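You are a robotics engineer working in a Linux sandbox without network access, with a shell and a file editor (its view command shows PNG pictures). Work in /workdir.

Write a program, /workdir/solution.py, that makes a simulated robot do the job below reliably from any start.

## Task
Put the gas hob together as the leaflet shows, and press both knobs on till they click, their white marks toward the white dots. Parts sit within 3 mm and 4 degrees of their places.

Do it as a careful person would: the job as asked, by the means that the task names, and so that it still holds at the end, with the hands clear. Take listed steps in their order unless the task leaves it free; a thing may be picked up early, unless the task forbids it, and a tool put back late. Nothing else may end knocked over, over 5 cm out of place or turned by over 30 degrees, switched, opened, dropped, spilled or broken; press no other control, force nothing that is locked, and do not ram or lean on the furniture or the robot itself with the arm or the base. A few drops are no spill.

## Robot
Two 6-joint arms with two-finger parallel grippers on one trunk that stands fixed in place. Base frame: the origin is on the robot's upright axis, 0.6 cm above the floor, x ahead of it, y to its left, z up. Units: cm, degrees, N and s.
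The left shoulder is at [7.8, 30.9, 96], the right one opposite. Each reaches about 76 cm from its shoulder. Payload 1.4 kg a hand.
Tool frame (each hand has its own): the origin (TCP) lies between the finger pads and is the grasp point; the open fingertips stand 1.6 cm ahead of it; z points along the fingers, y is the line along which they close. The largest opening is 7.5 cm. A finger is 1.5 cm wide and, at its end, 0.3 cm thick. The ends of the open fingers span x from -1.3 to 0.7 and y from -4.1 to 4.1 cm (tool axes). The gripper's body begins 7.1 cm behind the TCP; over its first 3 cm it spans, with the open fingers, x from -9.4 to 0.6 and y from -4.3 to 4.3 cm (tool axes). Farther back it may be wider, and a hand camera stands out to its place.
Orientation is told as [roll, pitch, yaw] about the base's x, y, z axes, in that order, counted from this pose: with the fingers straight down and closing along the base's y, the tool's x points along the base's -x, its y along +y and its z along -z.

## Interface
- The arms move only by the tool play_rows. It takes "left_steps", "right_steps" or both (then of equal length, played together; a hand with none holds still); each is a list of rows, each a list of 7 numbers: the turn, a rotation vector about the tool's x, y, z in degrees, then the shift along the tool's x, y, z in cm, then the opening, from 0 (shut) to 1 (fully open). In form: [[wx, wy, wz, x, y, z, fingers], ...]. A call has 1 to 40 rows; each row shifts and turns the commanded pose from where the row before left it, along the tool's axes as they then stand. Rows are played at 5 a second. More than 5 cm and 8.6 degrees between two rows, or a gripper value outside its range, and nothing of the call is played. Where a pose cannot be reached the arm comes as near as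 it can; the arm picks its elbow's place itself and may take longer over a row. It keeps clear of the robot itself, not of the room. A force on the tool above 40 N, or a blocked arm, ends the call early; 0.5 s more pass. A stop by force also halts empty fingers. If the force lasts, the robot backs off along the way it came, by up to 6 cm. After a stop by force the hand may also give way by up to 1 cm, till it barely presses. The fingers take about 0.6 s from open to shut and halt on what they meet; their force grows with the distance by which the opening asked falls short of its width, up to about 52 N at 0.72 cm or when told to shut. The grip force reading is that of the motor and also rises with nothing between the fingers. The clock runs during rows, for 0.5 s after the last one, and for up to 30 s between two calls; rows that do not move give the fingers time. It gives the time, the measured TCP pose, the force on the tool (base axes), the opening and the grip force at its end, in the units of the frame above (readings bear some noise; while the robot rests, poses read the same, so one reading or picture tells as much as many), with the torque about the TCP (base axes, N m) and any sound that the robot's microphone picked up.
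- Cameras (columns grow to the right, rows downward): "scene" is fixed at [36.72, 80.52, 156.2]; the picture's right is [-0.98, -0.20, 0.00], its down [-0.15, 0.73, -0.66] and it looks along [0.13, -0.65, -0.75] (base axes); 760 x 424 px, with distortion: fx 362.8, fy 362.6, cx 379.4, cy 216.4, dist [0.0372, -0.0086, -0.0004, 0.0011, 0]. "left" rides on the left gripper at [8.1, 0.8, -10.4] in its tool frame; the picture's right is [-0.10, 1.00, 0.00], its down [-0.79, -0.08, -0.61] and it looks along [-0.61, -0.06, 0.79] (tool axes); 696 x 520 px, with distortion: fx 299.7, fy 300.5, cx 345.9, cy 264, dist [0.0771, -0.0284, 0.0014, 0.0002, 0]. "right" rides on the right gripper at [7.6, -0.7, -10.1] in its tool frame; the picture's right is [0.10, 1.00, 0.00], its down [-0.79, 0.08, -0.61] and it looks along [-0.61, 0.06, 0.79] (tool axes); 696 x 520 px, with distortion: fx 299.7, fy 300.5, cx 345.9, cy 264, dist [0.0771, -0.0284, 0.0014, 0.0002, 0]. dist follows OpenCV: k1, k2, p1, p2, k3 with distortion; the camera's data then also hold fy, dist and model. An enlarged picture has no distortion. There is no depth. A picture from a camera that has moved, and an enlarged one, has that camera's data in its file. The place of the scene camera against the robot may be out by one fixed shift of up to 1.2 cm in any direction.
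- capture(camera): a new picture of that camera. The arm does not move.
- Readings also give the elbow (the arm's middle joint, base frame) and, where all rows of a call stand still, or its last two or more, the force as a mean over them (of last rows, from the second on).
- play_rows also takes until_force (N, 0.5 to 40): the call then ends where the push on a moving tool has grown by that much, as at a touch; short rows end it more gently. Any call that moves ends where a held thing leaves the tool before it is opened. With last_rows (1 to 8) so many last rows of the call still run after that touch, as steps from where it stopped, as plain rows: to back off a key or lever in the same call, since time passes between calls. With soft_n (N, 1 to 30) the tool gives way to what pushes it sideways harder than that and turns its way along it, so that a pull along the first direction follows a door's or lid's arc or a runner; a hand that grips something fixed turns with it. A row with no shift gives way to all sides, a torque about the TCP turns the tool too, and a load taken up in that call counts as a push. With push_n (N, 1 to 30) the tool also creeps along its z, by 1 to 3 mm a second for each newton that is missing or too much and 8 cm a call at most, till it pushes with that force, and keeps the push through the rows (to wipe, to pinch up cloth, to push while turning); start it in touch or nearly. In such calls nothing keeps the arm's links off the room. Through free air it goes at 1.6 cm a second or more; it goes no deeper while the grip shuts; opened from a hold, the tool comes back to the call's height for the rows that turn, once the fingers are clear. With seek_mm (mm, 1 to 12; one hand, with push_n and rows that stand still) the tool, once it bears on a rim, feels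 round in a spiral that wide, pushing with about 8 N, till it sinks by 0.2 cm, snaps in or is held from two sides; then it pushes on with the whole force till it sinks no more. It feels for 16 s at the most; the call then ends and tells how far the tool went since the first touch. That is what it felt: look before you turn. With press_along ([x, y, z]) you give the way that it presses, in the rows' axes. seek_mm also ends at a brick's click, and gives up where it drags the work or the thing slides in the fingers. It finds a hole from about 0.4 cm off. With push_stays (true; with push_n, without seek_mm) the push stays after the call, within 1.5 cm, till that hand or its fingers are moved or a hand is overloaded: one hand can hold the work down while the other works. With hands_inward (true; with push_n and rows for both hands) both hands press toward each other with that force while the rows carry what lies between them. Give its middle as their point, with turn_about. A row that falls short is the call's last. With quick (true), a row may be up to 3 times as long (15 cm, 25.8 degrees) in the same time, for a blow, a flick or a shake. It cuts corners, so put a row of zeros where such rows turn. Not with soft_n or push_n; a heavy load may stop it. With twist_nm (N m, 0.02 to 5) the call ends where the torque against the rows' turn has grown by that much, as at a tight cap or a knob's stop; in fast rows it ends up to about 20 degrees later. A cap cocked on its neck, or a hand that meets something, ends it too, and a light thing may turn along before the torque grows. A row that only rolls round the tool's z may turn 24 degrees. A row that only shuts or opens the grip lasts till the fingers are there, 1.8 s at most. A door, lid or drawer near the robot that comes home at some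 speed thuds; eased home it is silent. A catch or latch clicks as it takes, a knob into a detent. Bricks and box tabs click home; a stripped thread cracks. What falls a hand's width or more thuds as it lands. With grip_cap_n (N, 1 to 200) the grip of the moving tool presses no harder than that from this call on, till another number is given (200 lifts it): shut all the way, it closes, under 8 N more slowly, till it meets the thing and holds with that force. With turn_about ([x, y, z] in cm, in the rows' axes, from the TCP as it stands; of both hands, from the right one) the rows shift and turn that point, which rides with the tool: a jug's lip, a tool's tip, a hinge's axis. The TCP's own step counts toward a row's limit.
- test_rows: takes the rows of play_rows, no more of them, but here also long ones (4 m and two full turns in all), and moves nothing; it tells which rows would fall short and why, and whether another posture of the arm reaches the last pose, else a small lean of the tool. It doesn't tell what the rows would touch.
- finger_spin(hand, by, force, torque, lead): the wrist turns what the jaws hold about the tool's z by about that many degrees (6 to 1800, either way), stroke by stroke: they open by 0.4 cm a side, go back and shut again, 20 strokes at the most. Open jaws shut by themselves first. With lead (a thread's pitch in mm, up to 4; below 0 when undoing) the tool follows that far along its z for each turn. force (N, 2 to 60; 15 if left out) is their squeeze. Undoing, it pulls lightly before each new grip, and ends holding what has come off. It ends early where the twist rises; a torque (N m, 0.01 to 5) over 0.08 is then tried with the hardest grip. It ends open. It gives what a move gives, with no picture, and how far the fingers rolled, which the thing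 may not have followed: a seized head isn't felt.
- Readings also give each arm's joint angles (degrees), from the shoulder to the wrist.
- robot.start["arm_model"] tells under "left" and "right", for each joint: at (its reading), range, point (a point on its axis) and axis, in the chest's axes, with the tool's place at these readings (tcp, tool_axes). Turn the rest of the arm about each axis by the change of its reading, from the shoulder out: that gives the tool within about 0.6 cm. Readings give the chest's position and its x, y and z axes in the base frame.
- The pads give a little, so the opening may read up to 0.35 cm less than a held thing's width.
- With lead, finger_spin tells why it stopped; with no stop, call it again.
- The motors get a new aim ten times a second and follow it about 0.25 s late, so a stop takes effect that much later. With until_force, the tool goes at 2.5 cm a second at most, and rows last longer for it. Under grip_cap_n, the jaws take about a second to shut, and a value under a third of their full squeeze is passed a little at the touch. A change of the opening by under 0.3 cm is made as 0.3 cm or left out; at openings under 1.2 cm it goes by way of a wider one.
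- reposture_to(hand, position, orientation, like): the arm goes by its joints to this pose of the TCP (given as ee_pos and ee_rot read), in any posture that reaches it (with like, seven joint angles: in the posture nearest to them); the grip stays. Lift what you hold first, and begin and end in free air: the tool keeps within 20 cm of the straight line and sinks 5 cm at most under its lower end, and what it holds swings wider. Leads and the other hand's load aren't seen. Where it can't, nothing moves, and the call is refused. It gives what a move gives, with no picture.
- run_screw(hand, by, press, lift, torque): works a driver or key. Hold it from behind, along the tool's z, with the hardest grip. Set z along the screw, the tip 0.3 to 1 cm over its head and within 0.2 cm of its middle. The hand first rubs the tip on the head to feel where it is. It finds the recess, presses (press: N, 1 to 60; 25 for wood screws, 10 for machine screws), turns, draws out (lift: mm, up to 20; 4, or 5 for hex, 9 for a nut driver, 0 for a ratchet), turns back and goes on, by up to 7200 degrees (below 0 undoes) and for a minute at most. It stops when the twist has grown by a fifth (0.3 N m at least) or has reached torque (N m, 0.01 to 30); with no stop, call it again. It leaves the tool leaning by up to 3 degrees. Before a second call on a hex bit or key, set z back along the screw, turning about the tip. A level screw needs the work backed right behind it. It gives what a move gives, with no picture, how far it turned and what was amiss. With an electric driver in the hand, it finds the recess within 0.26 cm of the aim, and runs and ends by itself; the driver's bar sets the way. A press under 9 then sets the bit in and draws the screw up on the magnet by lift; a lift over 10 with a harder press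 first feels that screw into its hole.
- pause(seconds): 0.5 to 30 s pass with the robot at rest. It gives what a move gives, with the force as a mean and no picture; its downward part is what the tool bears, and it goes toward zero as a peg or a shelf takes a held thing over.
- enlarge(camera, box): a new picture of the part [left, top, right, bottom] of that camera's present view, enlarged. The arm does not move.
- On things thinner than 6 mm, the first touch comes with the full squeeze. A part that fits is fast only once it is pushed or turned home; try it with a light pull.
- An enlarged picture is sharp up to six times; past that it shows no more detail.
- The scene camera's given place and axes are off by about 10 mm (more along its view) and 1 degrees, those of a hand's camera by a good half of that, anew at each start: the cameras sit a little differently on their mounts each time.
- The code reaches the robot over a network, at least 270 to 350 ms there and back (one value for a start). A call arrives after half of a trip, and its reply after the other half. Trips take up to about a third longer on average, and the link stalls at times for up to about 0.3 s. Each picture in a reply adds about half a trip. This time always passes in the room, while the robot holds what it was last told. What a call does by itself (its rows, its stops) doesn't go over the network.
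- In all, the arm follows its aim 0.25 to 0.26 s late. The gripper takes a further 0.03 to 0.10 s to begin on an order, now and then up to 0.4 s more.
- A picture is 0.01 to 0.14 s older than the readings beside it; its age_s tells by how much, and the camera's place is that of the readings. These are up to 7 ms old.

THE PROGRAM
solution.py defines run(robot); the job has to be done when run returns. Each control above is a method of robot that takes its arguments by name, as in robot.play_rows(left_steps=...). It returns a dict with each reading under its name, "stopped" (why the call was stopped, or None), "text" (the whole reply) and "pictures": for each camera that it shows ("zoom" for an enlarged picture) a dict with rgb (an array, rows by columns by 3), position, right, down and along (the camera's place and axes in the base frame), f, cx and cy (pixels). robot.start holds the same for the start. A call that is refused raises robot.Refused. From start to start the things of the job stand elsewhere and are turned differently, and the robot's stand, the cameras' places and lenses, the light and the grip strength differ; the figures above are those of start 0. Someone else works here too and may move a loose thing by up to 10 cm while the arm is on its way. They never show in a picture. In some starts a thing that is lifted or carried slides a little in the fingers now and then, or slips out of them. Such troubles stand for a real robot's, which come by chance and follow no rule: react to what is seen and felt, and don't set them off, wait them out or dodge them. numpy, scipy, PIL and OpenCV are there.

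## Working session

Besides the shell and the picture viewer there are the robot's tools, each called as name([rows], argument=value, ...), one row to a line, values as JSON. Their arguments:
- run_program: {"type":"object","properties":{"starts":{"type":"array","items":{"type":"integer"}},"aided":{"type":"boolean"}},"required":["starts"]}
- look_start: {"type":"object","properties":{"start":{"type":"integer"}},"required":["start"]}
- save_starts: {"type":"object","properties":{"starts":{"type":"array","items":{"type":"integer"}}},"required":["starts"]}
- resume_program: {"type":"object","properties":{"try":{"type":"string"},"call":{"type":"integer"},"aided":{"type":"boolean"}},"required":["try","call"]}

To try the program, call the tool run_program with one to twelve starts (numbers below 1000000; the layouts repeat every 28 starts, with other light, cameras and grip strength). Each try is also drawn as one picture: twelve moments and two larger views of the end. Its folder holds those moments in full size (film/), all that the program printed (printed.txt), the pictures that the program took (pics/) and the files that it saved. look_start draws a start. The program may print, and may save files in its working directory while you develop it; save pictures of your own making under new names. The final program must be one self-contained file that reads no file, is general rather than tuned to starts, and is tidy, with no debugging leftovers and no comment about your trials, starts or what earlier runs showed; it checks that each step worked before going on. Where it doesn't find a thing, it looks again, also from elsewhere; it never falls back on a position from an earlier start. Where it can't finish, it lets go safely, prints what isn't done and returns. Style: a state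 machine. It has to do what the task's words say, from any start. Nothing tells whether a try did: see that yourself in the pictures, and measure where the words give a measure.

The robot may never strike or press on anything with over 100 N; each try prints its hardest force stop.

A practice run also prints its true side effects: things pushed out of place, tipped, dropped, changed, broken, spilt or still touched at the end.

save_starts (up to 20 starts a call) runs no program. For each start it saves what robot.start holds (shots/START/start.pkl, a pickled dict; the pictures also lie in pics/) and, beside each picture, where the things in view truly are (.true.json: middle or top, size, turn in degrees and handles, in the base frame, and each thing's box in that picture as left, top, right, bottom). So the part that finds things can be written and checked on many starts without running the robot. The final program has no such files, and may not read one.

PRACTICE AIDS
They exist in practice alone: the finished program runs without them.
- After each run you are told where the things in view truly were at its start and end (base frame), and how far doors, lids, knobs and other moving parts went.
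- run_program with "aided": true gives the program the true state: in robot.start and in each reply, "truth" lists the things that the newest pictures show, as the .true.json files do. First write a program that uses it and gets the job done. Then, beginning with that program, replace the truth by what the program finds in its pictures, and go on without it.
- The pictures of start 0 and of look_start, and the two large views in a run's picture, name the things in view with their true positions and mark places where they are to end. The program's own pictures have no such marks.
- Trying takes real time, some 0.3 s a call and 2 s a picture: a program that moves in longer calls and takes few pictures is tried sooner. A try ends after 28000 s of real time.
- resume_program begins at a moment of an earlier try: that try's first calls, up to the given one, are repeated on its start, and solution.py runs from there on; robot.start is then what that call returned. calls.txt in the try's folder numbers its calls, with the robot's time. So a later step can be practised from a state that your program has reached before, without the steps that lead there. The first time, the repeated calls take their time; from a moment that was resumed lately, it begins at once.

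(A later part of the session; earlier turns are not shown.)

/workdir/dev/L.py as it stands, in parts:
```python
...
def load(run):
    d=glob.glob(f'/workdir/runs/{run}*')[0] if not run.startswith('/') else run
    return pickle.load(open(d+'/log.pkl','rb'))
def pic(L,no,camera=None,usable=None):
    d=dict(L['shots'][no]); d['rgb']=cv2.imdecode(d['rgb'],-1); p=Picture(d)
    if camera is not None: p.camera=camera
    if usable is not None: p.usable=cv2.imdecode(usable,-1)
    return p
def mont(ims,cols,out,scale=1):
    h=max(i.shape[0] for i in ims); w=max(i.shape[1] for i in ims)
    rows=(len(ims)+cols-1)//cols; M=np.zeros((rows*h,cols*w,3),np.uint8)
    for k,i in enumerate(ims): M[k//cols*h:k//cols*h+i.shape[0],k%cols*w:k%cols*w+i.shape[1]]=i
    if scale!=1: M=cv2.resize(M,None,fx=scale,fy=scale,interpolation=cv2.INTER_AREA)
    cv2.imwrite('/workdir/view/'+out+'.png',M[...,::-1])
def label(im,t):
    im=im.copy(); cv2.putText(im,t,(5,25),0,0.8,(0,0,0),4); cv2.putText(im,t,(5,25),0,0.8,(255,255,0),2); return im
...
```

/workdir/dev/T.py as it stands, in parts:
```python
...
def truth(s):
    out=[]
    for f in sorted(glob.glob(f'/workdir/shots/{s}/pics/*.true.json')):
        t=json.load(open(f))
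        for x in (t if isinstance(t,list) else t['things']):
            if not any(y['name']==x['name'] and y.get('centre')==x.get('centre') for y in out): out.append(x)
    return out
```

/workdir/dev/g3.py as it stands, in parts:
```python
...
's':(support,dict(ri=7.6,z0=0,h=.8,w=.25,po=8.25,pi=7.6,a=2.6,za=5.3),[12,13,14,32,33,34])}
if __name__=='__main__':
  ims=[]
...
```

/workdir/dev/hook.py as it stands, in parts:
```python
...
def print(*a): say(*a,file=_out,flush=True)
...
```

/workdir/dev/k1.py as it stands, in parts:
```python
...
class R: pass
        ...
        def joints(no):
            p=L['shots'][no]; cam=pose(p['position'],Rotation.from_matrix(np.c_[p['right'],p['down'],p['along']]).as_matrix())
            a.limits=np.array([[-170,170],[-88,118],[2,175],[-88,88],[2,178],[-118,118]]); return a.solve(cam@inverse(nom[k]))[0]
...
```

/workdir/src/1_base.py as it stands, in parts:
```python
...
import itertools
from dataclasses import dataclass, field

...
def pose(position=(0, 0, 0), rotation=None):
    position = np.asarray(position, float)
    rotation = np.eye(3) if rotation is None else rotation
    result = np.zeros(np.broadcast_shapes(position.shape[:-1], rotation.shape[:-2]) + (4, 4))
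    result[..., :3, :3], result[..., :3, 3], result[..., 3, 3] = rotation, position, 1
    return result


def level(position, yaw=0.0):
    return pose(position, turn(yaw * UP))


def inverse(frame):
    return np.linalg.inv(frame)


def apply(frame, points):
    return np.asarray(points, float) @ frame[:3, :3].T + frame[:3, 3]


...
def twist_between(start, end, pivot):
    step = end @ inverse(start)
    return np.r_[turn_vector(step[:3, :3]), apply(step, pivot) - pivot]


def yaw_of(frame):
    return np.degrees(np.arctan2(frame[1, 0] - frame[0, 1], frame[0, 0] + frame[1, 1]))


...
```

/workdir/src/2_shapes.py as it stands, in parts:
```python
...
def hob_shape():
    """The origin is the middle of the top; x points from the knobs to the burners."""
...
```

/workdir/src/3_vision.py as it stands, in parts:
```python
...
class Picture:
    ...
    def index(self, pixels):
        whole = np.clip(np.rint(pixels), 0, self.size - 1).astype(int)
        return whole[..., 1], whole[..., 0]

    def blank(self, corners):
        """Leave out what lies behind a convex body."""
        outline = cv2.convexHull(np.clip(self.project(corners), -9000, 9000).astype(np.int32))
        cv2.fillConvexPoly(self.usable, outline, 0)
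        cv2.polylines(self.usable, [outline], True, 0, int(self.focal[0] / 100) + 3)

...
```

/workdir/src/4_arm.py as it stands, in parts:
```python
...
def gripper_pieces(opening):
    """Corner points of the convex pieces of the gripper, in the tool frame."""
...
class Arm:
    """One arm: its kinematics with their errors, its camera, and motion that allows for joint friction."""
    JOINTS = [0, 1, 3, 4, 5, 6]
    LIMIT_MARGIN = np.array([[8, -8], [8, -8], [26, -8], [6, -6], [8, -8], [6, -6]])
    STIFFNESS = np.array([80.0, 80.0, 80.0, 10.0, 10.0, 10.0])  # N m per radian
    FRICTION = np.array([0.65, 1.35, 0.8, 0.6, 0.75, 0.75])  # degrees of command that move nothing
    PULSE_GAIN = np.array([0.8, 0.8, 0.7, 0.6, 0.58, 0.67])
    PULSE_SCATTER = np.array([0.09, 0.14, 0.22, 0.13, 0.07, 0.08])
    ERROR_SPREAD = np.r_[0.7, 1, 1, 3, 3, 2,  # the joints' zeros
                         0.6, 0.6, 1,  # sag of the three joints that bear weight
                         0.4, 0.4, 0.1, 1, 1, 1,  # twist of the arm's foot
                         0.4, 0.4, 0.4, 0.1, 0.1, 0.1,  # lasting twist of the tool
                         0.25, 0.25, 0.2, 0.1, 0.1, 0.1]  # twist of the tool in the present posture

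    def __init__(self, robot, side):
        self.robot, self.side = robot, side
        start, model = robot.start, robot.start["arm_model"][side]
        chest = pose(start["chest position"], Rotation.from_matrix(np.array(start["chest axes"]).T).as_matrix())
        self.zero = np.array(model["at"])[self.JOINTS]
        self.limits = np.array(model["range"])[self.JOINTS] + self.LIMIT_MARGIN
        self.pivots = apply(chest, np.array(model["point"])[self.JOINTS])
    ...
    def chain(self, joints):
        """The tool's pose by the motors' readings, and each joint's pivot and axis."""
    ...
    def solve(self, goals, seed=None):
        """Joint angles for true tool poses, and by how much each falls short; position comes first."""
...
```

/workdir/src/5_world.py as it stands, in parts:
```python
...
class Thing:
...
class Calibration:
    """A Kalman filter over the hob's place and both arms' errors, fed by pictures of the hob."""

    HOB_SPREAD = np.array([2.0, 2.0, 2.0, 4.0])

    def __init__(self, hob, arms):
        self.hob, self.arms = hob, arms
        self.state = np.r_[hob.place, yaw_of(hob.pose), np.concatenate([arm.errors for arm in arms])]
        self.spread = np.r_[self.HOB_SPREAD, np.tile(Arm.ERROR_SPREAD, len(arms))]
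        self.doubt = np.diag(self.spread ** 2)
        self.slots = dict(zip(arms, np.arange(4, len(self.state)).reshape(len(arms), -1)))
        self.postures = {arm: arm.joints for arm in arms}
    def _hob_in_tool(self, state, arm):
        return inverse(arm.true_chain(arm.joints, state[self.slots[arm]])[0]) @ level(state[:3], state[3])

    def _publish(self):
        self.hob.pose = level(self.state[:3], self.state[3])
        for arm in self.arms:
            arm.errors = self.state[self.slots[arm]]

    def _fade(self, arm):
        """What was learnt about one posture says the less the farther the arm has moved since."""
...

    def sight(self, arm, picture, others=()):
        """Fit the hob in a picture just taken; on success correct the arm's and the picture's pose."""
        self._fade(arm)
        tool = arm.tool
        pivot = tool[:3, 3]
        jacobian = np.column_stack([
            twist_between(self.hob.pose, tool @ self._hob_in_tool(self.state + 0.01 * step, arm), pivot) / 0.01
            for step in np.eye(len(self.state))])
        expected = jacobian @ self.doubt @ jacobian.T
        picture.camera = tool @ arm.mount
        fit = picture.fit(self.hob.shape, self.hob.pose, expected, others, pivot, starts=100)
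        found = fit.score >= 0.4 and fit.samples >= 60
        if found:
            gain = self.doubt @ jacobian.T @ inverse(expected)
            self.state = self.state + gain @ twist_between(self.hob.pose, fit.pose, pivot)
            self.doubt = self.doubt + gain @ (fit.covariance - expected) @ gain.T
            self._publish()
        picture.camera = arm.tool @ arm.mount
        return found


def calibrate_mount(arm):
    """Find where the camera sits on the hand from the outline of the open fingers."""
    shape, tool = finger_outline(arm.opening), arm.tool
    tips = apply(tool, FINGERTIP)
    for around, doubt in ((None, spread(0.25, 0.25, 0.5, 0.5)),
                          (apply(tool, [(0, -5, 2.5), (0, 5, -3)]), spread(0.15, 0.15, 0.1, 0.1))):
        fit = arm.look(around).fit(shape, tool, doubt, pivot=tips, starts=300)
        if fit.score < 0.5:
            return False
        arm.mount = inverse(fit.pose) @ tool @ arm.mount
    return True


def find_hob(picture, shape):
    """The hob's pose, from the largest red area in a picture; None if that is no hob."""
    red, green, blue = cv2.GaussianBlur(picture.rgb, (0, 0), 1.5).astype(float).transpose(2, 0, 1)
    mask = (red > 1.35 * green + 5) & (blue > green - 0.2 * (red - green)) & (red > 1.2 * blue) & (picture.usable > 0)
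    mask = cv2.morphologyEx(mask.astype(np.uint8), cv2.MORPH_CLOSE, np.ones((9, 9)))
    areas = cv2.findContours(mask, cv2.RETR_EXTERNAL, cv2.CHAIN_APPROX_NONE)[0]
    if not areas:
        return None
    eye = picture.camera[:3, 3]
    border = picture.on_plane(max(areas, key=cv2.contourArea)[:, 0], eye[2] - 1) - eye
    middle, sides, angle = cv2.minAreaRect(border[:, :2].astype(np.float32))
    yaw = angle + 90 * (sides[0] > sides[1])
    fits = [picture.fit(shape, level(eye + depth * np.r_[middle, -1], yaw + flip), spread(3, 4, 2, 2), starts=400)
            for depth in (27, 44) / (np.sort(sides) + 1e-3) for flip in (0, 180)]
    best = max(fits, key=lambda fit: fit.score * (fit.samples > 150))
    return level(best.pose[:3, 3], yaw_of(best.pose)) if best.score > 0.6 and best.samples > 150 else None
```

```bash
cd /workdir && cat dev/mk.sh dev/hook.py dev/L.py dev/T.py dev/e7.py; ls runs | tail -30
```

```text
#!/bin/bash
cd /workdir; cat src/[1-9]*.py "$@" > solution.py; python3 -c "import ast;ast.parse(open('solution.py').read())"


# ---- development hooks
import pickle, time, sys
np.set_printoptions(precision=2, suppress=True, linewidth=200)
LOG=[]; SHOTS=[]; _out=open('log.txt','w'); say=print
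def print(*a): say(*a,file=_out,flush=True)
_pi=Picture.__init__
def _init(s,shot):
    _pi(s,shot); s.no=len(SHOTS); d=dict(shot); d['rgb']=cv2.imencode('.png',np.asarray(shot['rgb']))[1]; SHOTS.append(d)
Picture.__init__=_init
_pf=Picture.fit
def _fit(s,shape,guess,doubt,others=(),pivot=None,starts=60):
    t=time.process_time(); r=_pf(s,shape,guess,doubt,others,pivot,starts)
    pv=guess[:3,3] if pivot is None else pivot
    nm=getattr(shape,'name','?')
    print(f'   fit#{len(LOG)} p{s.no} {nm} {sys._getframe(1).f_code.co_name} sc {r.score:.2f} n {r.samples} d {twist_between(guess,r.pose,pv)} {time.process_time()-t:.1f}s')
    e=s.outline(shape,r.pose,others)
    LOG.append(dict(no=s.no,name=nm,camera=s.camera.copy(),guess=guess.copy(),doubt=doubt,pivot=pivot,others=[(getattr(o.shape,'name','?'),o.pose.copy()) for o in others],pose=r.pose,score=r.score,usable=cv2.imencode('.png',s.usable)[1],px=s.project(apply(r.pose,e[:,:3])),by=sys._getframe(1).f_code.co_name,starts=starts))
    return r
Picture.fit=_fit
_nu=Arm.nudge; _pu=Arm._pulse; PULSES=[]
def _pulse(s,steps):
    b=s.joints; br=s.breakaway.copy(); _pu(s,steps); PULSES.append((steps,s.joints-b,br,s.load,b))
def _nudge(s,goal,point,tolerance,tries=8):
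    n=len(PULSES); a=twist_between(s.tool,goal,apply(s.tool,point)); r=_nu(s,goal,point,tolerance,tries)
    print(f'   nudge {len(PULSES)-n} {a} -> {twist_between(s.tool,goal,apply(s.tool,point))} {r:.1f} F{s.force} t{s.reply["clock"]}')
    return r
Arm.nudge=_nudge; Arm._pulse=_pulse
EXTRA={}
_run=run
def run(robot):
    try: _run(robot)
    finally: pickle.dump(dict(log=LOG,shots=SHOTS,pulses=PULSES,extra=EXTRA),open('log.pkl','wb'))
# offline access to the solution's library + logs
import glob,pickle,sys
_src=''.join(open(f).read() for f in sorted(glob.glob('/workdir/src/*.py')))
exec(compile(_src,'src','exec'))
np.set_printoptions(precision=2, suppress=True, linewidth=200)
def load(run):
    d=glob.glob(f'/workdir/runs/{run}*')[0] if not run.startswith('/') else run
    return pickle.load(open(d+'/log.pkl','rb'))
def pic(L,no,camera=None,usable=None):
    d=dict(L['shots'][no]); d['rgb']=cv2.imdecode(d['rgb'],-1); p=Picture(d)
    if camera is not None: p.camera=camera
    if usable is not None: p.usable=cv2.imdecode(usable,-1)
    return p
def mont(ims,cols,out,scale=1):
    h=max(i.shape[0] for i in ims); w=max(i.shape[1] for i in ims)
    rows=(len(ims)+cols-1)//cols; M=np.zeros((rows*h,cols*w,3),np.uint8)
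    for k,i in enumerate(ims): M[k//cols*h:k//cols*h+i.shape[0],k%cols*w:k%cols*w+i.shape[1]]=i
    if scale!=1: M=cv2.resize(M,None,fx=scale,fy=scale,interpolation=cv2.INTER_AREA)
    cv2.imwrite('/workdir/view/'+out+'.png',M[...,::-1])
def label(im,t):
    im=im.copy(); cv2.putText(im,t,(5,25),0,0.8,(0,0,0),4); cv2.putText(im,t,(5,25),0,0.8,(255,255,0),2); return im
def dots(im,px,c=(0,255,0),r=1):
    for p in px:
        if np.abs(p).max()<5000: cv2.circle(im,(int(p[0]*16),int(p[1]*16)),r*12,c,-1,cv2.LINE_AA,4)
    return im
import json,glob,numpy as np
def truth(s):
    out=[]
    for f in sorted(glob.glob(f'/workdir/shots/{s}/pics/*.true.json')):
        t=json.load(open(f))
        for x in (t if isinstance(t,list) else t['things']):
            if not any(y['name']==x['name'] and y.get('centre')==x.get('centre') for y in out): out.append(x)
    return out
def run(robot):
    arms=[Arm(robot,s) for s in('left','right')]; hob=Thing(hob_shape()); EXTRA['views']=[]
    keep=lambda n,sg,pic:EXTRA['views'].append((n,sg,pic.no,pic.camera,None,0,cv2.imencode('.png',pic.usable)[1]))
    park=lambda a,sg:pose([27,33*sg,100],attitude(0,10))
    for a,sg in zip(arms,(1,-1)): a.move(park(a,sg))
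    cal=None
    for a,sg in zip(arms,(1,-1)):
        a.move(pose([30,12*sg,108],attitude(-15*sg,12))); pic=a.view(); keep('hob',sg,pic); h=find_hob(pic,hob.shape); print('HOB',None if h is None else (h[:3,3],yaw_of(h)),a.joints)
        if cal is None: hob.pose=h; cal=Calibration(hob,arms)
        for i,(x,y,z,yaw,lean) in enumerate([(-4,8,17,0,0),(0,12,12,50,10),(2,8,10,0,35),(-2,6,12,-50,10),(-9,6,8,0,0)]):
            p=apply(hob.pose,[x,y*sg,z]); a.move(pose(p,attitude(a.bearing(p)+yaw*sg,lean)))
            if i==0: print('mount',calibrate_mount(a),a.mount[:3,3])
            print('sight',cal.sight(a,a.view()))
        for x,y,z,lean in((-10,34,17,0),(8,34,14,20)):
            p=apply(hob.pose,[x,y*sg,z]); a.move(pose(p,attitude(yaw_of(hob.pose),lean))); pic=a.view(); print('sight',cal.sight(a,pic)); keep('wide',sg,pic)
        p=apply(hob.pose,[-2,12*sg,22]); a.move(pose(p,attitude(yaw_of(hob.pose)-15*sg,50))); keep('leaf',sg,a.view())
        a.move(park(a,sg))
    EXTRA['hob']=hob.pose
    a=arms[0]; print(a.joints,a.command); a.regain_command(); print(a.joints,a.command,a.reply['text'][:300]); g=raised(a.tool,-3); a.move(g); print(twist_between(a.tool,g,g[:3,3]))
002_start1
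004_start1
005_start1
006_start1
007_start2
007_start7
007_start8
008_start7
009_start2
009_start7
010_start19
012_start0
012_start13
012_start14
012_start15
012_start21
012_start22
012_start24
012_start26
012_start4
012_start8
013_start26
013_start4
```

View /workdir/start0/pics/000_scene.png

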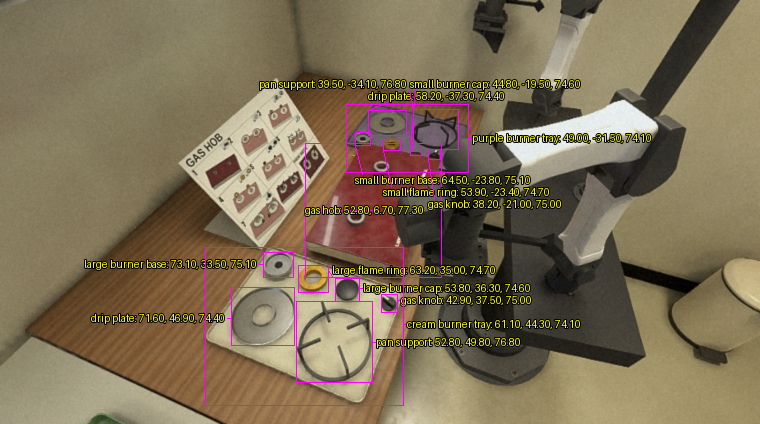

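```bash
cd /workdir && head -40 runs/013_start26/log.txt | cut -c1-170; cat dev/e8.py; python3 -c "
import sys; sys.path.insert(0,'dev')
from T import *
for t in truth(26): print(t)
"; ls shots
```

```text
   fit#0 p1 hob find_hob sc 0.85 n 450 d [-3.26  5.23 -2.82 -1.55 -1.34  3.56] 0.4s
   fit#1 p1 hob find_hob sc 0.44 n 450 d [-3.06  3.29 12.65  2.88 -0.53  1.76] 0.3s
   fit#2 p1 hob find_hob sc 0.84 n 449 d [-3.26  5.23 -2.82  0.8   0.11 -0.31] 0.3s
   fit#3 p1 hob find_hob sc 0.51 n 449 d [-3.03  4.65 -2.69  0.61  0.07 -0.29] 0.3s
   fit#4 p2 fingers calibrate_mount sc 0.91 n 201 d [ 0.19 -0.02 -0.02 -0.72 -0.37  0.37] 0.1s
   fit#5 p3 fingers calibrate_mount sc 0.80 n 331 d [ 0.08 -0.04  0.01  0.01  0.02 -0.02] 0.2s
   fit#6 p4 hob run sc 0.56 n 440 d [-2.38 -1.21  0.21  1.44  0.55 -0.99] 0.4s
(-6, 0, 0, 20, 0) [ 30.   10.9 116.5  33.3  90.1   0.1] 0.56 [ 0. -0. -0.] [-0.  0. -0.]
   fit#7 p5 hob run sc 0.53 n 445 d [ 0.1   0.79 -0.03  0.42  0.38  0.49] 0.3s
(-3, 0, 0, 20, 0) [ 30.1  16.9 109.1  34.5  90.1   0.2] 0.53 [-0.48 -0.64  0.03] [-0.55 -0.13 -0.49]
   fit#8 p6 hob run sc 0.47 n 449 d [ 0.24  0.45 -0.08  0.57  0.72  0.47] 0.4s
(-1, 0, 0, 20, 0) [ 30.   20.8 103.6  36.   90.1  -0. ] 0.47 [-0.43 -0.27  0.08] [-0.86 -0.34 -0.47]
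   fit#9 p7 hob run sc 0.49 n 449 d [ 0.43 -0.37  0.05  0.62  1.34  2.13] 0.4s
(1, 0, 0, 20, 0) [30.2 24.9 97.8 37.6 90.2  0. ] 0.49 [-0.19  0.53 -0.05] [-1.22 -0.86 -2.11]
   fit#10 p8 hob run sc 0.45 n 450 d [ 0.42  0.23 -0.19  0.76  1.47  1.87] 0.3s
(3, 0, 0, 20, 0) [29.9 29.  91.5 39.7 89.9  0.1] 0.45 [-0.48  0.01  0.19] [-1.39 -0.91 -1.86]
   fit#11 p9 hob run sc 0.55 n 449 d [ 0.17  3.63 -1.46  2.02  1.62  1.97] 0.4s
(5, 0, 0, 20, 0) [30.  33.5 84.4 42.4 90.   0.2] 0.55 [-1.96 -3.06  1.46] [-2.44 -0.53 -2.09]
   fit#12 p10 hob run sc 0.56 n 449 d [-0.11  3.83 -0.31  1.63  1.59  2.2 ] 0.3s
(3, 0, 0, 20, 0) [29.9 29.4 90.6 40.4 90.  -0. ] 0.56 [-1.82 -3.38  0.31] [-2.07 -0.65 -2.31]
   fit#13 p11 hob run sc 0.47 n 449 d [-0.   -0.05  0.24  0.74  1.53  1.9 ] 0.3s
(1, 0, 0, 20, 0) [29.8 25.  96.9 38.5 89.9 -0.1] 0.47 [ 0.03  0.04 -0.24] [-1.41 -0.95 -1.9 ]
   fit#14 p12 hob run sc 0.46 n 450 d [ 0.25  0.32 -0.04  0.57  0.73  0.44] 0.3s
(-1, 0, 0, 20, 0) [ 30.2  20.9 102.9  36.5  89.9  -0. ] 0.46 [-0.37 -0.15  0.04] [-0.85 -0.35 -0.44]
   fit#15 p13 hob run sc 0.51 n 448 d [0.08 0.75 0.06 0.37 0.42 0.53] 0.4s
(-3, 0, 0, 20, 0) [ 29.9  16.7 108.3  35.1  89.9  -0.1] 0.51 [-0.45 -0.61 -0.06] [-0.53 -0.18 -0.54]
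   fit#16 p14 hob run sc 0.56 n 442 d [-0.03 -0.16  0.14 -0.05  0.19 -0.07] 0.4s
(-6, 0, 0, 20, 0) [ 29.8  10.4 116.3  33.3  89.8  -0.3] 0.56 [ 0.11  0.13 -0.14] [-0.06 -0.19  0.07]
   fit#17 p15 hob run sc 0.51 n 447 d [0.09 0.34 0.05 0.46 0.77 0.4 ] 0.4s
(-2, 0, 0, 20, 0) [ 30.1  19.1 106.2  35.2  89.9   0.2] 0.51 [-0.24 -0.25 -0.05] [-0.78 -0.43 -0.4 ]
   fit#18 p16 hob run sc 0.50 n 448 d [-0.25 -0.09 -0.01  0.45  0.71  0.35] 0.4s
(-2, 2, 0, 20, 0) [ 33.2  18.9 105.7  35.5  91.    3. ] 0.5 [ 0.26 -0.05  0.01] [-0.74 -0.39 -0.35]
   fit#19 p17 hob run sc 0.44 n 450 d [-0.44 -0.91  0.1   0.41  1.08  0.06] 0.4s
(-2, 4, 0, 20, 0) [ 36.3  19.1 105.8  35.5  92.    6. ] 0.44 [ 0.83  0.56 -0.1 ] [-0.9  -0.72 -0.06]
   fit#20 p18 hob run sc 0.49 n 450 d [-0.23 -0.08  0.1   0.39  0.7   0.33] 0.4s
(-2, 2, 0, 20, 0) [ 33.2  18.8 105.6  35.5  91.3   3. ] 0.49 [ 0.24 -0.05 -0.1 ] [-0.69 -0.41 -0.33]
   fit#21 p19 hob run sc 0.52 n 448 d [0.14 0.4  0.02 0.46 0.73 0.44] 0.4s
(-2, 0, 0, 20, 0) [ 30.1  19.  106.   35.5  90.3   0.2] 0.52 [-0.32 -0.28 -0.02] [-0.76 -0.4  -0.44]
   fit#22 p20 hob run sc 0.45 n 450 d [ 0.48 -0.3   0.04  0.37 -0.11  0.13] 0.4s
(-2, -2, 0, 20, 0) [ 26.9  19.1 105.8  35.7  89.1  -2.8] 0.45 [-0.27  0.5  -0.04] [-0.26  0.28 -0.13]
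def run(robot):
    a=Arm(robot,'right'); hob=Thing(hob_shape()); EXTRA['D']=[]; sg=-1
    a.move(pose([30,12*sg,108],attitude(-15*sg,12))); hob.pose=find_hob(a.view(),hob.shape); calibrate_mount(a)
    c=apply(hob.pose,[-3,-8,10]); b=a.bearing(c); F=level(c,b); H=hob.pose; dd=spread(3,3,2,2)
    seq=[(x,0,0,20,0) for x in (-6,-3,-1,1,3,5,3,1,-1,-3,-6,-2)]+[(-2,y,0,20,0) for y in (2,4,2,0,-2,-4,-2,0)]+[(-2,0,z,20,0) for z in (2,5,2,0,-2,0)]+[(-2,0,0,l,0) for l in (30,40,30,20,10,20)]+[(-2,0,0,20,y) for y in (15,40,15,0,-15,-40,-15,0)]
    for x,y,z,l,yaw in seq:
        a.move(pose(apply(F,[x,y,z]),attitude(b+yaw,l))); p=a.view(); f=p.fit(hob.shape,H,dd,(),a.tool[:3,3],500)
        if not EXTRA['D']: H=f.pose; dd=spread(1,1,.7,.7)
        t=twist_between(f.pose,H,a.tool[:3,3]); print((x,y,z,l,yaw),np.round(a.joints,1),round(f.score,2),t[:3]@F[:3,:3],t[3:]@F[:3,:3]); EXTRA['D'].append((a.joints,f.pose))
{'name': 'gas hob', 'centre': [47.4, 1.3, 77.8], 'size': [44.0, 29.0, 7.8], 'yaw': -89.0, 'tilt': 0, 'foot_top_z': [73.9, 81.7], 'box': [-14, 185, 229, 386]}
{'name': 'drip plate', 'centre': [62.3, 44.0, 74.9], 'size': [14.8, 14.8, 1.2], 'yaw': 87.0, 'tilt': 0, 'foot_top_z': [74.3, 75.5], 'box': [335, 304, 421, 364]}
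{'name': 'large burner base', 'centre': [72.4, 28.2, 75.2], 'size': [7.4, 7.4, 2.5], 'yaw': 3.0, 'tilt': 0, 'foot_top_z': [73.9, 76.4], 'box': [277, 368, 317, 395]}
{'name': 'large flame ring', 'centre': [55.1, 31.4, 75.2], 'size': [7.4, 7.2, 1.7], 'yaw': 87.0, 'tilt': 0, 'foot_top_z': [74.3, 76.0], 'box': [274, 295, 321, 333]}
{'name': 'large burner cap', 'centre': [45.6, 31.7, 75.1], 'size': [5.9, 5.9, 1.5], 'yaw': 87.0, 'tilt': 0, 'foot_top_z': [74.3, 75.8], 'box': [273, 249, 307, 285]}
{'name': 'pan support', 'centre': [43.3, 45.0, 77.3], 'size': [16.6, 16.6, 6.0], 'yaw': -93.0, 'tilt': 0, 'foot_top_z': [74.3, 80.3], 'box': [318, 183, 442, 304]}
{'name': 'drip plate', 'centre': [62.4, -40.5, 74.9], 'size': [14.8, 14.8, 1.2], 'yaw': 179.0, 'tilt': 0, 'foot_top_z': [74.3, 75.5]}
{'name': 'small burner base', 'centre': [72.6, -27.2, 75.2], 'size': [5.8, 5.8, 2.5], 'yaw': -175.0, 'tilt': 0, 'foot_top_z': [73.9, 76.4], 'box': [-6, 394, 34, 417]}
{'name': 'small flame ring', 'centre': [54.4, -28.5, 75.2], 'size': [5.8, 5.7, 1.7], 'yaw': 89.0, 'tilt': 0, 'foot_top_z': [74.3, 76.0]}
{'name': 'small burner cap', 'centre': [43.8, -25.6, 75.1], 'size': [4.3, 4.3, 1.5], 'yaw': -66.0, 'tilt': 0, 'foot_top_z': [74.3, 75.8]}
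{'name': 'pan support', 'centre': [41.7, -41.4, 77.3], 'size': [16.6, 16.6, 6.0], 'yaw': -91.0, 'tilt': 0, 'foot_top_z': [74.3, 80.3]}
{'name': 'gas knob', 'centre': [37.1, 31.9, 75.5], 'size': [3.8, 3.6, 2.4], 'yaw': -128.0, 'tilt': 0, 'foot_top_z': [74.3, 76.7], 'box': [259, 195, 290, 230]}
{'name': 'gas knob', 'centre': [36.7, -29.1, 75.5], 'size': [3.8, 3.6, 2.4], 'yaw': -143.0, 'tilt': 0, 'foot_top_z': [74.3, 76.7]}
{'name': 'purple burner tray', 'centre': [50.8, -37.3, 74.6], 'size': [28.0, 39.0, 1.3], 'yaw': -91.0, 'tilt': 0, 'foot_top_z': [73.9, 75.2], 'box': [-14, 383, 28, 398]}
{'name': 'cream burner tray', 'centre': [52.1, 40.4, 74.6], 'size': [28.0, 39.0, 1.3], 'yaw': -93.0, 'tilt': 0, 'foot_top_z': [73.9, 75.2], 'box': [227, 161, 465, 374]}
0
1
10
11
12
13
14
15
16
17
18
19
2
20
21
22
23
24
25
26
27
3
36
4
42
43
5
6
7
70
8
9
```

```bash
cd /workdir && cat > dev/d1.py <<'E'
exec(open('/workdir/dev/L.py').read())
ims=[]
for s in (15,26):
    L=load(f'012_start{s}')
    for n,sg,no,cam,_,_,us in L['extra']['views']:
        if n=='wide' or sg==(1 if s==15 else -1): ims.append(label(pic(L,no,cam,us).rgb,f'{s} {n} {sg}'))
mont(ims,3,'a',0.75)
E
python3 dev/d1.py
```

```text
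(no output)
```

View /workdir/view/a.png

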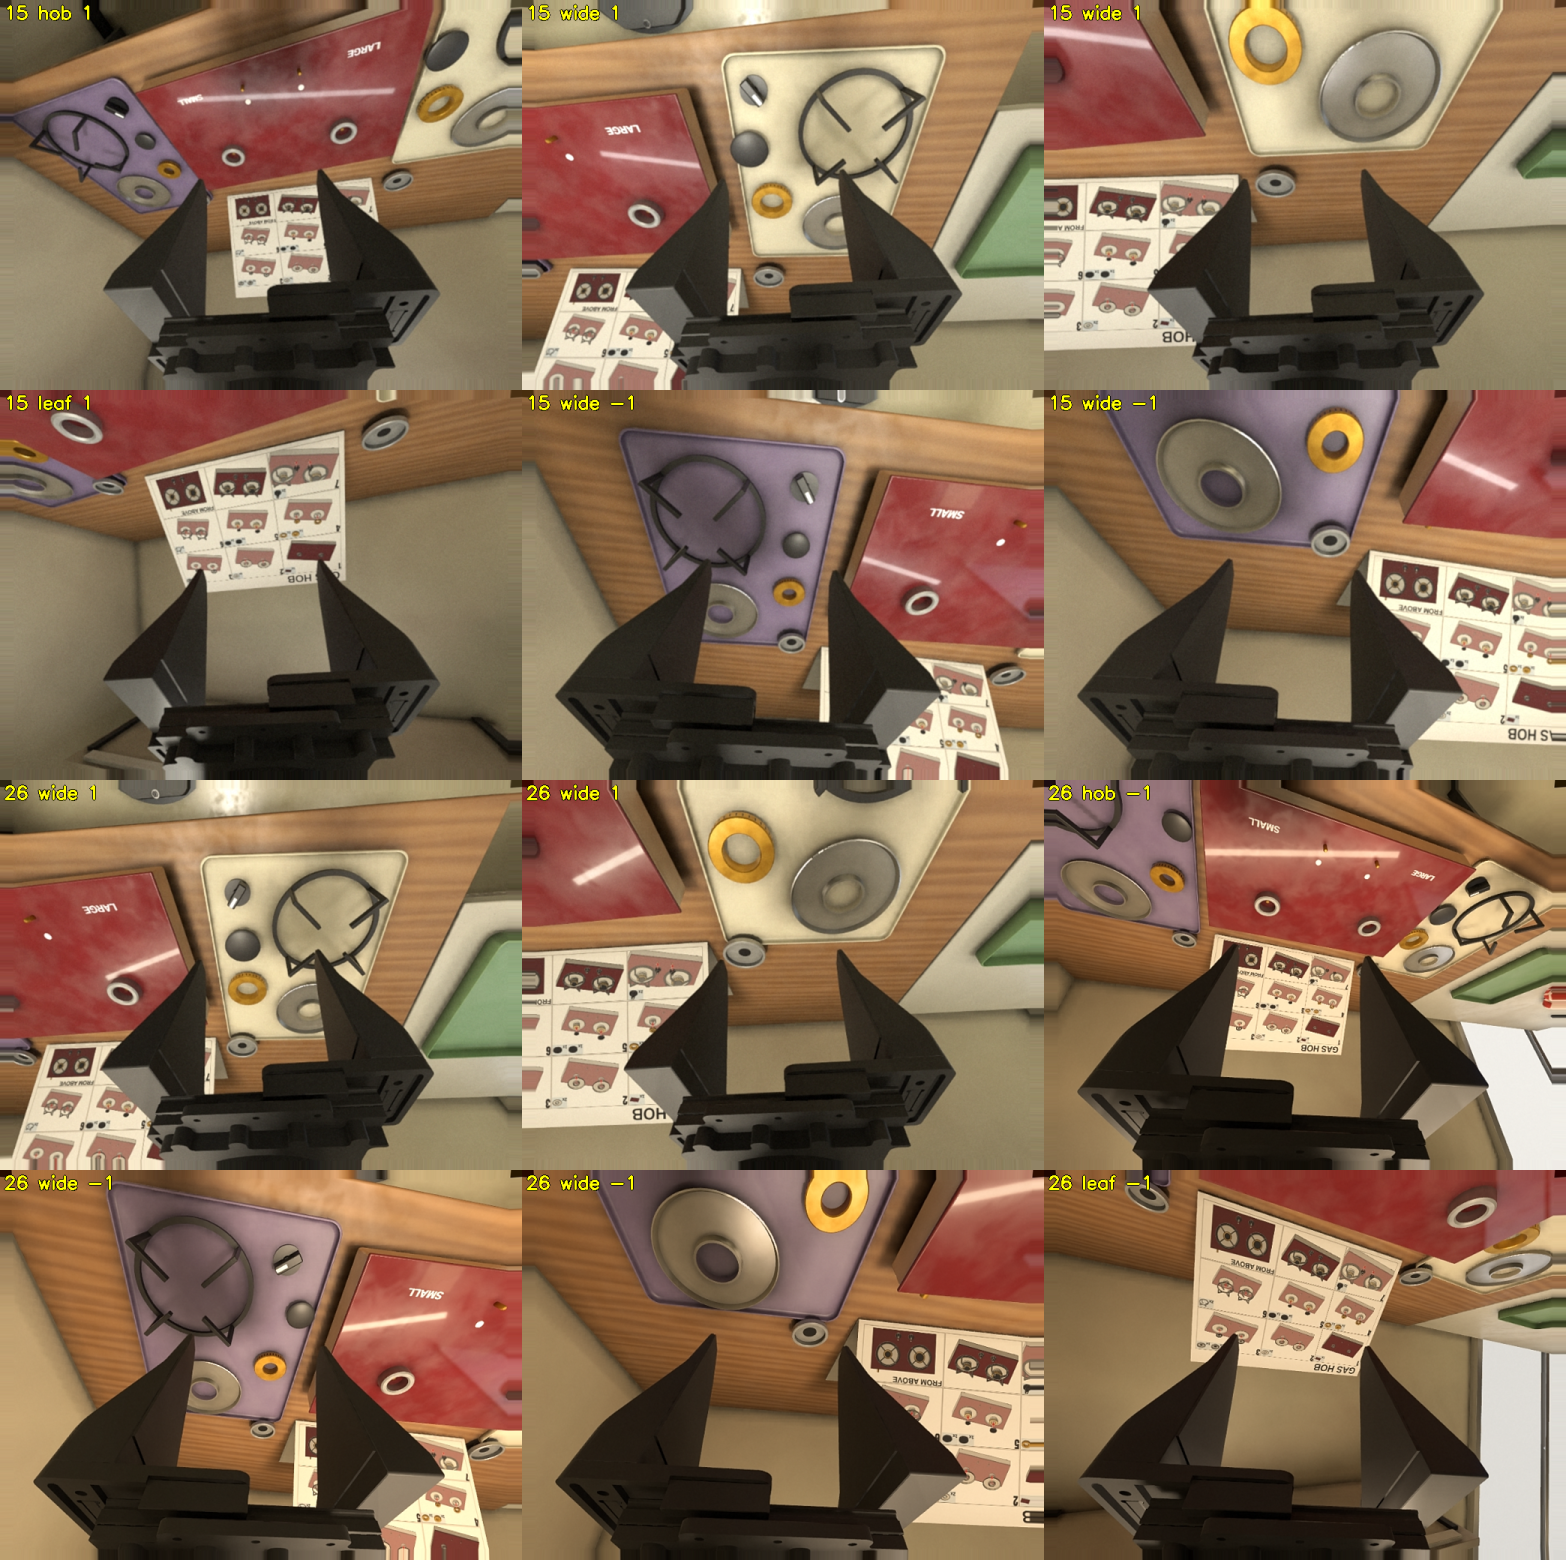

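```bash
cd /workdir && python3 - <<'E'
import re
p='src/4_arm.py'; s=open(p).read()
s=s.replace("""                         0.4, 0.4, 0.1, 1, 1, 1,  # twist of the arm's foot
                         0.4, 0.4, 0.4, 0.1, 0.1, 0.1,  # lasting twist of the tool
                         0.25, 0.25, 0.2, 0.1, 0.1, 0.1]""","""                         0.8, 0.8, 0.25, 1, 1, 1,  # twist of the arm's foot
                         0.4, 0.4, 0.4, 0.2, 0.2, 0.3,  # lasting twist of the tool
                         0.3, 0.3, 0.25, 0.22, 0.22, 0.22]""")
open(p,'w').write(s)
p='src/1_base.py'; s=open(p).read()
s=s.replace("import dataclass, field","import dataclass")
open(p,'w').write(s)
p='src/5_world.py'; s=open(p).read()
a=s.index("    def sight("); b=s.index("def calibrate_mount")
s=s[:a]+'''    def _effect(self, arm):
        """How the hob seems to twist about the tool as each entry of the state changes."""
        tool = arm.tool
        return np.column_stack([
            twist_between(self.hob.pose, tool @ self._hob_in_tool(self.state + 0.01 * step, arm), tool[:3, 3]) / 0.01
            for step in np.eye(len(self.state))])

    def absorb(self, arm, fit):
        effect = self._effect(arm)
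        expected = effect @ self.doubt @ effect.T
        gain = self.doubt @ effect.T @ inverse(expected)
        seen = inverse(arm.tool) @ fit.pose
        for _ in range(2):
            self.state = self.state + gain @ twist_between(self.hob.pose, arm.tool @ seen, arm.tool[:3, 3])
            self._publish()
        self.doubt = self.doubt + gain @ (fit.covariance - expected) @ gain.T

    def sight(self, arm, picture, others=()):
        """Fit the hob in a picture just taken; on success correct the arm's and the picture's pose."""
        self._fade(arm)
        effect = self._effect(arm)
        picture.camera = arm.tool @ arm.mount
        for slack, starts, enough in ((1, 100, 0.72), (4, 400, 0.58)):
            fit = picture.fit(self.hob.shape, self.hob.pose, slack * effect @ self.doubt @ effect.T, others,
                              arm.tool[:3, 3], starts)
            if fit.score >= enough and fit.samples >= 60:
                self.absorb(arm, fit)
                picture.camera = arm.tool @ arm.mount
                return True
        return False


'''+s[b:]
s=s.replace("HOB_SPREAD = np.array([2.0, 2.0, 2.0, 4.0])","HOB_SPREAD = np.array([5.0, 5.0, 5.0, 10.0])")
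s=s.replace("""    return level(best.pose[:3, 3], yaw_of(best.pose)) if best.score > 0.6 and best.samples > 150 else None""","""    return best if best.score > 0.62 and best.samples > 150 else None""")
s=s.replace('''"""The hob's pose, from the largest''','''"""The hob, fitted to the largest''')
open(p,'w').write(s)
E
cat > dev/d2.py <<'E'
exec(open('/workdir/dev/L.py').read())
sys.path.insert(0,'/workdir/dev'); from T import truth
class R: pass
def replay(s,verbose=True):
    L=load(f'012_start{s}'); r=R(); r.start=pickle.load(open(f'/workdir/shots/{s}/start.pkl','rb'))
    arms=[Arm(r,x) for x in('left','right')]; m0=[a.mount.copy() for a in arms]; nom=[Arm(r,x) for x in('left','right')]
    views={v[2]:v[0] for v in L['extra']['views']}; hob=Thing(hob_shape()); cal=None; out=[]
    firsts=[v[2] for v in L['extra']['views'] if v[0]=='hob']
    def P(k,no,blank=True):
        a=arms[k]; p=pic(L,no); a.joints=nom[k].solve(p.camera@inverse(m0[k]))[0]; p.camera=a.tool@a.mount
        if blank:
            for piece in gripper_pieces(a.opening): p.blank(apply(a.tool,piece))
        return p
    for k,f in enumerate(firsts):
        a=arms[k]
        q=[f+1,f+2]; P(k,f+1); a.look=lambda around=None:P(k,q.pop(0),False); calibrate_mount(a)
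        fit=find_hob(P(k,f),hob.shape)
        if cal is None: hob.pose=level(fit.pose[:3,3],yaw_of(fit.pose)); cal=Calibration(hob,arms)
        cal.postures[a]=a.joints; cal.absorb(a,fit)
        for no in range(f+3,f+11):
            p=P(k,no); cal._fade(a); b=inverse(hob.pose)@a.tool; F=[]; pf=p.fit
            p.fit=lambda *x:(F.append(pf(*x)),F[-1])[1]
            ok=cal.sight(a,p); p.fit=pf; c=inverse(hob.pose)@a.tool; t=twist_between(b,c,c[:3,3])
            if verbose: print(f'{"" if ok else "!"}{"/".join("%.2f"%x.score for x in F)}:{np.linalg.norm(t[:3]):.1f}°{np.linalg.norm(t[3:]):.2f}',end=' ')
            if no in views: out.append((views[no],k,no,inverse(hob.pose)@p.camera,cv2.imencode('.png',p.usable)[1]))
        if verbose: print()
    return out,hob.pose
if __name__=='__main__':
    A={}
    for s in (0,4,8,13,14,15,21,22,24,26):
        A[s],H=replay(s); t=truth(s)[0]; T=level(t['centre'][:2]+[t['foot_top_z'][0]+6.2],t['yaw']+90)@pose((-1,0,0)); print(s,twist_between(T,H,T[:3,3])[2:])
    pickle.dump(A,open('/workdir/dev/views.pkl','wb'))
E
time python3 dev/d2.py
```

```text
0.76:0.3°1.01 0.85:0.5°0.21 0.86:0.6°0.18 0.87:0.1°0.06 0.86:0.1°0.13 0.83:0.4°0.16 0.93:0.6°0.75 0.85:0.4°0.25 
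0.74:0.3°1.00 0.74:0.4°0.20 0.76:0.2°0.77 0.76:0.7°0.41 0.71/0.72:0.3°0.21 0.76:0.2°0.19 0.87:0.1°0.30 0.76:0.2°0.22 
0 [ 0.2   0.18 -0.31  0.42]
0.74:0.4°0.34 0.85:0.4°0.16 0.83:0.4°0.32 0.84:0.4°0.05 0.87:0.2°0.18 0.81:0.4°0.36 0.95:0.2°0.21 0.85:0.1°0.11 
0.79:1.2°1.08 0.83:0.2°0.30 0.79:0.4°1.02 0.79:0.7°0.68 0.77:0.6°0.26 0.77:0.6°0.29 0.94:0.2°0.18 0.79:0.3°0.16 
4 [-0.52  1.02 -0.1   0.18]
0.77:0.7°0.25 0.86:0.2°0.17 0.82:0.1°0.10 0.82:0.2°0.09 0.77:0.1°0.13 0.76:0.4°0.03 0.95:0.2°0.17 0.80:0.2°0.06 
0.80:0.5°0.44 0.88:0.3°0.22 0.84:0.5°0.31 0.85:0.6°0.31 0.87:0.3°0.15 0.80:0.4°0.29 0.89:0.8°0.86 0.76:0.4°0.19 
8 [-0.27 -0.64  0.05  0.44]
0.76:0.7°0.45 0.82:0.2°0.24 0.82:0.3°0.09 0.83:0.4°0.13 0.85:0.3°0.23 0.82:0.8°0.15 0.90:0.2°0.43 0.83:0.2°0.13 
0.75:0.3°0.15 0.78:0.3°0.08 0.80:0.4°0.31 0.82:0.1°0.06 0.76:0.1°0.24 0.77:0.3°0.35 0.94:0.2°0.15 0.79:0.2°0.12 
13 [ 0.41 -0.13 -0.01  0.34]
0.80:0.9°1.27 0.74:0.3°0.37 0.80:0.6°0.20 0.82:0.4°0.09 0.75:0.4°0.18 0.79:0.5°0.34 0.92:0.2°0.15 0.81:0.2°0.11 
0.73:0.3°0.64 0.78:0.2°0.17 0.78:0.4°0.26 0.78:0.2°0.04 0.75:0.2°0.09 0.76:0.4°0.12 0.94:0.1°0.16 0.76:0.2°0.11 
14 [0.26 1.2  0.25 0.36]
0.71/0.71:0.4°0.59 0.76:0.2°0.22 0.80:0.5°0.23 0.81:0.1°0.09 0.81:0.2°0.18 0.77:0.5°0.44 0.95:0.3°0.34 0.82:0.3°0.16 
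0.77:0.5°0.37 0.77:0.3°0.13 0.81:0.2°0.29 0.79:0.6°0.11 0.79:0.3°0.11 0.77:0.3°0.15 0.94:0.2°0.11 0.78:0.4°0.19 
15 [ 0.21  0.17 -0.03  0.29]
0.76:1.4°0.85 0.78:0.2°0.12 0.75:0.3°0.07 0.80:0.3°0.06 0.74:0.2°0.10 0.73:0.4°0.20 0.97:0.2°0.27 0.76:0.4°0.12 
0.80:0.6°0.55 0.84:0.6°0.21 0.77:0.5°0.57 0.80:0.3°0.44 0.80:0.2°0.20 0.77:0.6°0.50 0.93:0.7°0.83 0.82:0.4°0.25 
21 [-0.11 -0.07 -0.3   0.55]
0.82:0.2°0.67 0.88:0.3°0.19 0.85:0.2°0.24 0.85:0.2°0.17 0.82:0.2°0.11 0.83:0.3°0.17 0.98:0.2°0.24 0.85:0.1°0.10 
0.74:0.3°0.39 0.84:0.1°0.15 0.84:0.2°0.23 0.79:0.2°0.05 0.82:0.3°0.06 0.77:0.2°0.02 0.94:0.2°0.11 0.79:0.2°0.05 
22 [0.38 1.   0.23 0.01]
0.79:2.0°0.96 0.76:0.2°0.26 0.83:0.1°0.12 0.84:0.2°0.05 0.81:0.1°0.18 0.76:0.3°0.32 0.97:0.3°0.30 0.80:0.3°0.16 
0.80:0.2°0.11 0.83:0.3°0.31 0.80:0.5°0.21 0.80:0.2°0.06 0.81:0.3°0.25 0.80:0.3°0.20 0.95:0.1°0.03 0.75:0.1°0.05 
24 [ 0.38 -0.04  0.61  0.25]
0.79:0.4°0.32 0.79:0.3°0.22 0.81:0.6°0.26 0.84:0.4°0.05 0.80:0.1°0.16 0.79:0.3°0.10 0.93:0.2°0.14 0.83:0.2°0.08 
0.79:1.0°1.21 0.88:0.3°0.45 0.84:0.6°1.35 0.84:0.6°1.13 0.78:1.0°0.83 0.82:0.4°0.11 0.62/0.93:1.2°1.08 0.83:0.9°0.76 
26 [1.24 0.96 0.51 0.11]
real	1m23.550s
user	1m23.195s
sys	0m2.539s
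```

```bash
cd /workdir && cat > dev/d3.py <<'E'
exec(open('/workdir/dev/d2.py').read().split("if __name__")[0])
D={}
_ab=Calibration.absorb
for s in (0,4,8,13,14,15,21,22,24,26):
    keep={}
    def ab(c,a,fit):
        D.setdefault((s,a.side),[]).append((a.joints.copy(),inverse(a.tool)@fit.pose,fit.covariance,a.tool)); keep['c']=c; _ab(c,a,fit)
    Calibration.absorb=ab
    replay(s,False)
    if s in(4,26):
        c=keep['c']; a=c.arms[1]; L=load(f'013_start{s}'); nom=Arm(a.robot,'right')
        for no in range(4,len(L['shots'])):
            p=pic(L,no); a.joints=nom.solve(p.camera@inverse(nom.mount))[0]; p.camera=a.tool@a.mount
            for piece in gripper_pieces(a.opening): p.blank(apply(a.tool,piece))
            if not c.sight(a,p): print('miss',s,no)
pickle.dump(D,open('/workdir/dev/sights.pkl','wb'))
E
time python3 dev/d3.py
cat > dev/d4.py <<'E'
exec(open('/workdir/dev/d2.py').read().split("if __name__")[0])
D=pickle.load(open('/workdir/dev/sights.pkl','rb'))
for key in ((26,'right'),(4,'right')):
    s=key[0]; r=R(); r.start=pickle.load(open(f'/workdir/shots/{s}/start.pkl','rb')); a=Arm(r,key[1])
    t=truth(s)[0]; T=level(t['centre'][:2]+[t['foot_top_z'][0]+6.2],t['yaw']+90)@pose((-1,0,0))
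    for i,(q,seen,cov,_) in enumerate(D[key]):
        if i>9 and i not in (12,14,22,26,30,33,36,39,42,46): continue
        rd=a.chain(q)[0]; tr=T@inverse(seen); print(i,np.round(q),np.round(rd[:3,3]),twist_between(rd,tr,rd[:3,3]))
E
python3 dev/d4.py
```

```text
0 [36.  4. 78. 82. 94. 20.] [ 30. -12. 107.] [ 3.29 -5.41 -2.43 -0.76  1.79  0.45]
1 [32. 42. 48. 82. 90. -0.] [42. -7. 97.] [ 2.4  -5.51 -3.31  0.37  0.9  -0.21]
2 [24. 46. 52. 80. 97. 46.] [ 45. -11.  92.] [ 1.49 -6.1  -3.06  0.7   0.48 -0.23]
3 [29. 31. 87. 33. 89. -2.] [48. -7. 89.] [ 2.61 -5.2  -2.29 -0.76  1.1   0.94]
4 [ 34.  49.  47.  82.  82. -50.] [44. -5. 92.] [ 2.11 -5.05 -3.24  0.58  0.6  -0.28]
5 [38. 46. 63. 77. 89. -3.] [37. -6. 89.] [ 2.56 -5.28 -2.19 -0.5   1.49 -0.62]
6 [-4. 22. 80. 82. 89. -7.] [ 37. -32.  97.] [-1.63 -6.34 -2.37 -0.41  0.06 -0.14]
7 [-2. 53. 37. 76. 88. -6.] [ 55. -32.  94.] [-0.72 -6.07 -3.81  0.43 -1.2   0.54]
8 [ 28.   5. 101.  31.  97.   6.] [ 44. -11. 101.] [ 3.24 -5.11 -1.99 -1.04  1.07  1.59]
9 [ 30.  11. 116.  33.  90.   0.] [ 35. -13.  88.] [ 2.62 -5.46 -2.45 -0.53  1.21  0.63]
12 [30. 25. 98. 38. 90.  0.] [ 41. -10.  88.] [ 2.54 -5.48 -2.4  -0.65  1.22  0.64]
14 [30. 34. 84. 42. 90.  0.] [45. -8. 88.] [ 2.44 -5.38 -2.54 -0.59  1.09  0.62]
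22 [ 36.  19. 106.  35.  92.   6.] [37. -8. 88.] [ 3.08 -5.09 -2.43 -0.71  1.41  0.62]
26 [ 24.  19. 106.  36.  88.  -6.] [ 41. -14.  88.] [ 1.96 -5.75 -2.48 -0.51  0.95  0.64]
30 [30. 15. 99. 46. 90.  0.] [ 39. -11.  93.] [ 2.61 -5.49 -2.52 -0.59  1.23  0.61]
33 [ 30.  21. 109.  31.  90.   0.] [ 39. -11.  86.] [ 2.54 -5.43 -2.45 -0.58  1.16  0.66]
36 [ 30.   5. 130.   5.  90.   0.] [ 39. -11.  88.] [ 3.23 -4.97 -2.39 -0.81  0.87  1.45]
39 [30. 27. 93. 50. 90. -0.] [ 39. -11.  88.] [ 2.15 -5.74 -2.33 -0.56  1.27  0.24]
42 [ 28.  21. 103.  41.  77. -40.] [ 39. -11.  88.] [ 1.97 -5.26 -2.53 -0.48  0.95  0.48]
46 [ 32.  21. 104.  41. 103.  40.] [ 39. -11.  88.] [ 2.73 -5.88 -2.24 -0.52  1.36  0.62]
0 [36.  4. 78. 82. 94. 20.] [ 30. -12. 107.] [ 3.09 -3.85  0.54 -0.47  0.76  0.4 ]
1 [36. 52. 34. 82. 90. -0.] [44. -2. 96.] [ 2.51 -3.16  1.19 -0.16  1.56 -0.2 ]
2 [27. 55. 37. 82. 98. 48.] [48. -7. 91.] [ 2.2  -3.45  1.05  0.14  1.38 -0.13]
3 [31. 39. 77. 34. 90.  0.] [50. -4. 88.] [ 2.35 -3.77  0.75 -0.57  0.71  0.94]
4 [ 37.  58.  32.  82.  83. -48.] [46. -1. 91.] [ 2.54 -3.15  1.4  -0.12  1.7  -0.28]
5 [41. 58. 42. 82. 90.  0.] [39. -1. 88.] [ 2.72 -3.22  0.67 -0.43  1.35 -0.4 ]
6 [ 3. 19. 86. 79. 90.  8.] [ 36. -28.  97.] [ 1.12 -4.86  0.46  0.51 -0.01 -0.36]
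7 [ 1. 44. 56. 66. 92.  6.] [ 53. -29.  93.] [ 1.19 -4.34  0.69  0.56  0.38  0.19]
8 [ 35.  13.  93.  31. 109.  17.] [ 46.  -7. 100.] [ 2.73 -3.81  1.02 -0.74  0.85  1.05]
9 [ 34.  24. 102.  35.  90.   0.] [39. -8. 86.] [ 2.66 -3.87  0.47 -0.32  0.65  0.6 ]
12 [34. 39. 78. 43. 90. -0.] [45. -4. 87.] [ 2.57 -3.71  0.46 -0.43  0.76  0.59]
14 [34. 49. 60. 51. 90.  0.] [49. -2. 87.] [ 2.5  -3.65  0.57 -0.57  0.76  0.6 ]
22 [39. 32. 88. 39. 92.  5.] [41. -2. 87.] [ 2.86 -3.54  0.61 -0.59  0.86  0.6 ]
26 [28. 33. 88. 39. 88. -5.] [45. -9. 87.] [ 2.41 -3.94  0.36 -0.22  0.65  0.58]
30 [34. 30. 81. 49. 90. -0.] [43. -5. 92.] [ 2.68 -3.78  0.5  -0.35  0.72  0.56]
33 [34. 34. 91. 36. 90.  0.] [42. -6. 84.] [ 2.61 -3.77  0.49 -0.26  0.67  0.58]
36 [ 34.  19. 116.   6.  90.   0.] [43. -6. 87.] [ 2.58 -3.73  0.71 -0.65  0.52  1.23]
39 [34. 42. 73. 56. 90. -0.] [43. -5. 87.] [ 2.65 -3.75  0.43 -0.29  0.79  0.26]
42 [ 32.  35.  85.  46.  77. -40.] [43. -6. 87.] [ 2.37 -3.95  0.45 -0.3   0.62  0.57]
46 [ 35.  34.  85.  45. 103.  39.] [43. -5. 87.] [ 2.8  -3.76  0.47 -0.43  0.8   0.53]
real	1m46.824s
user	1m46.686s
sys	0m2.460s
```

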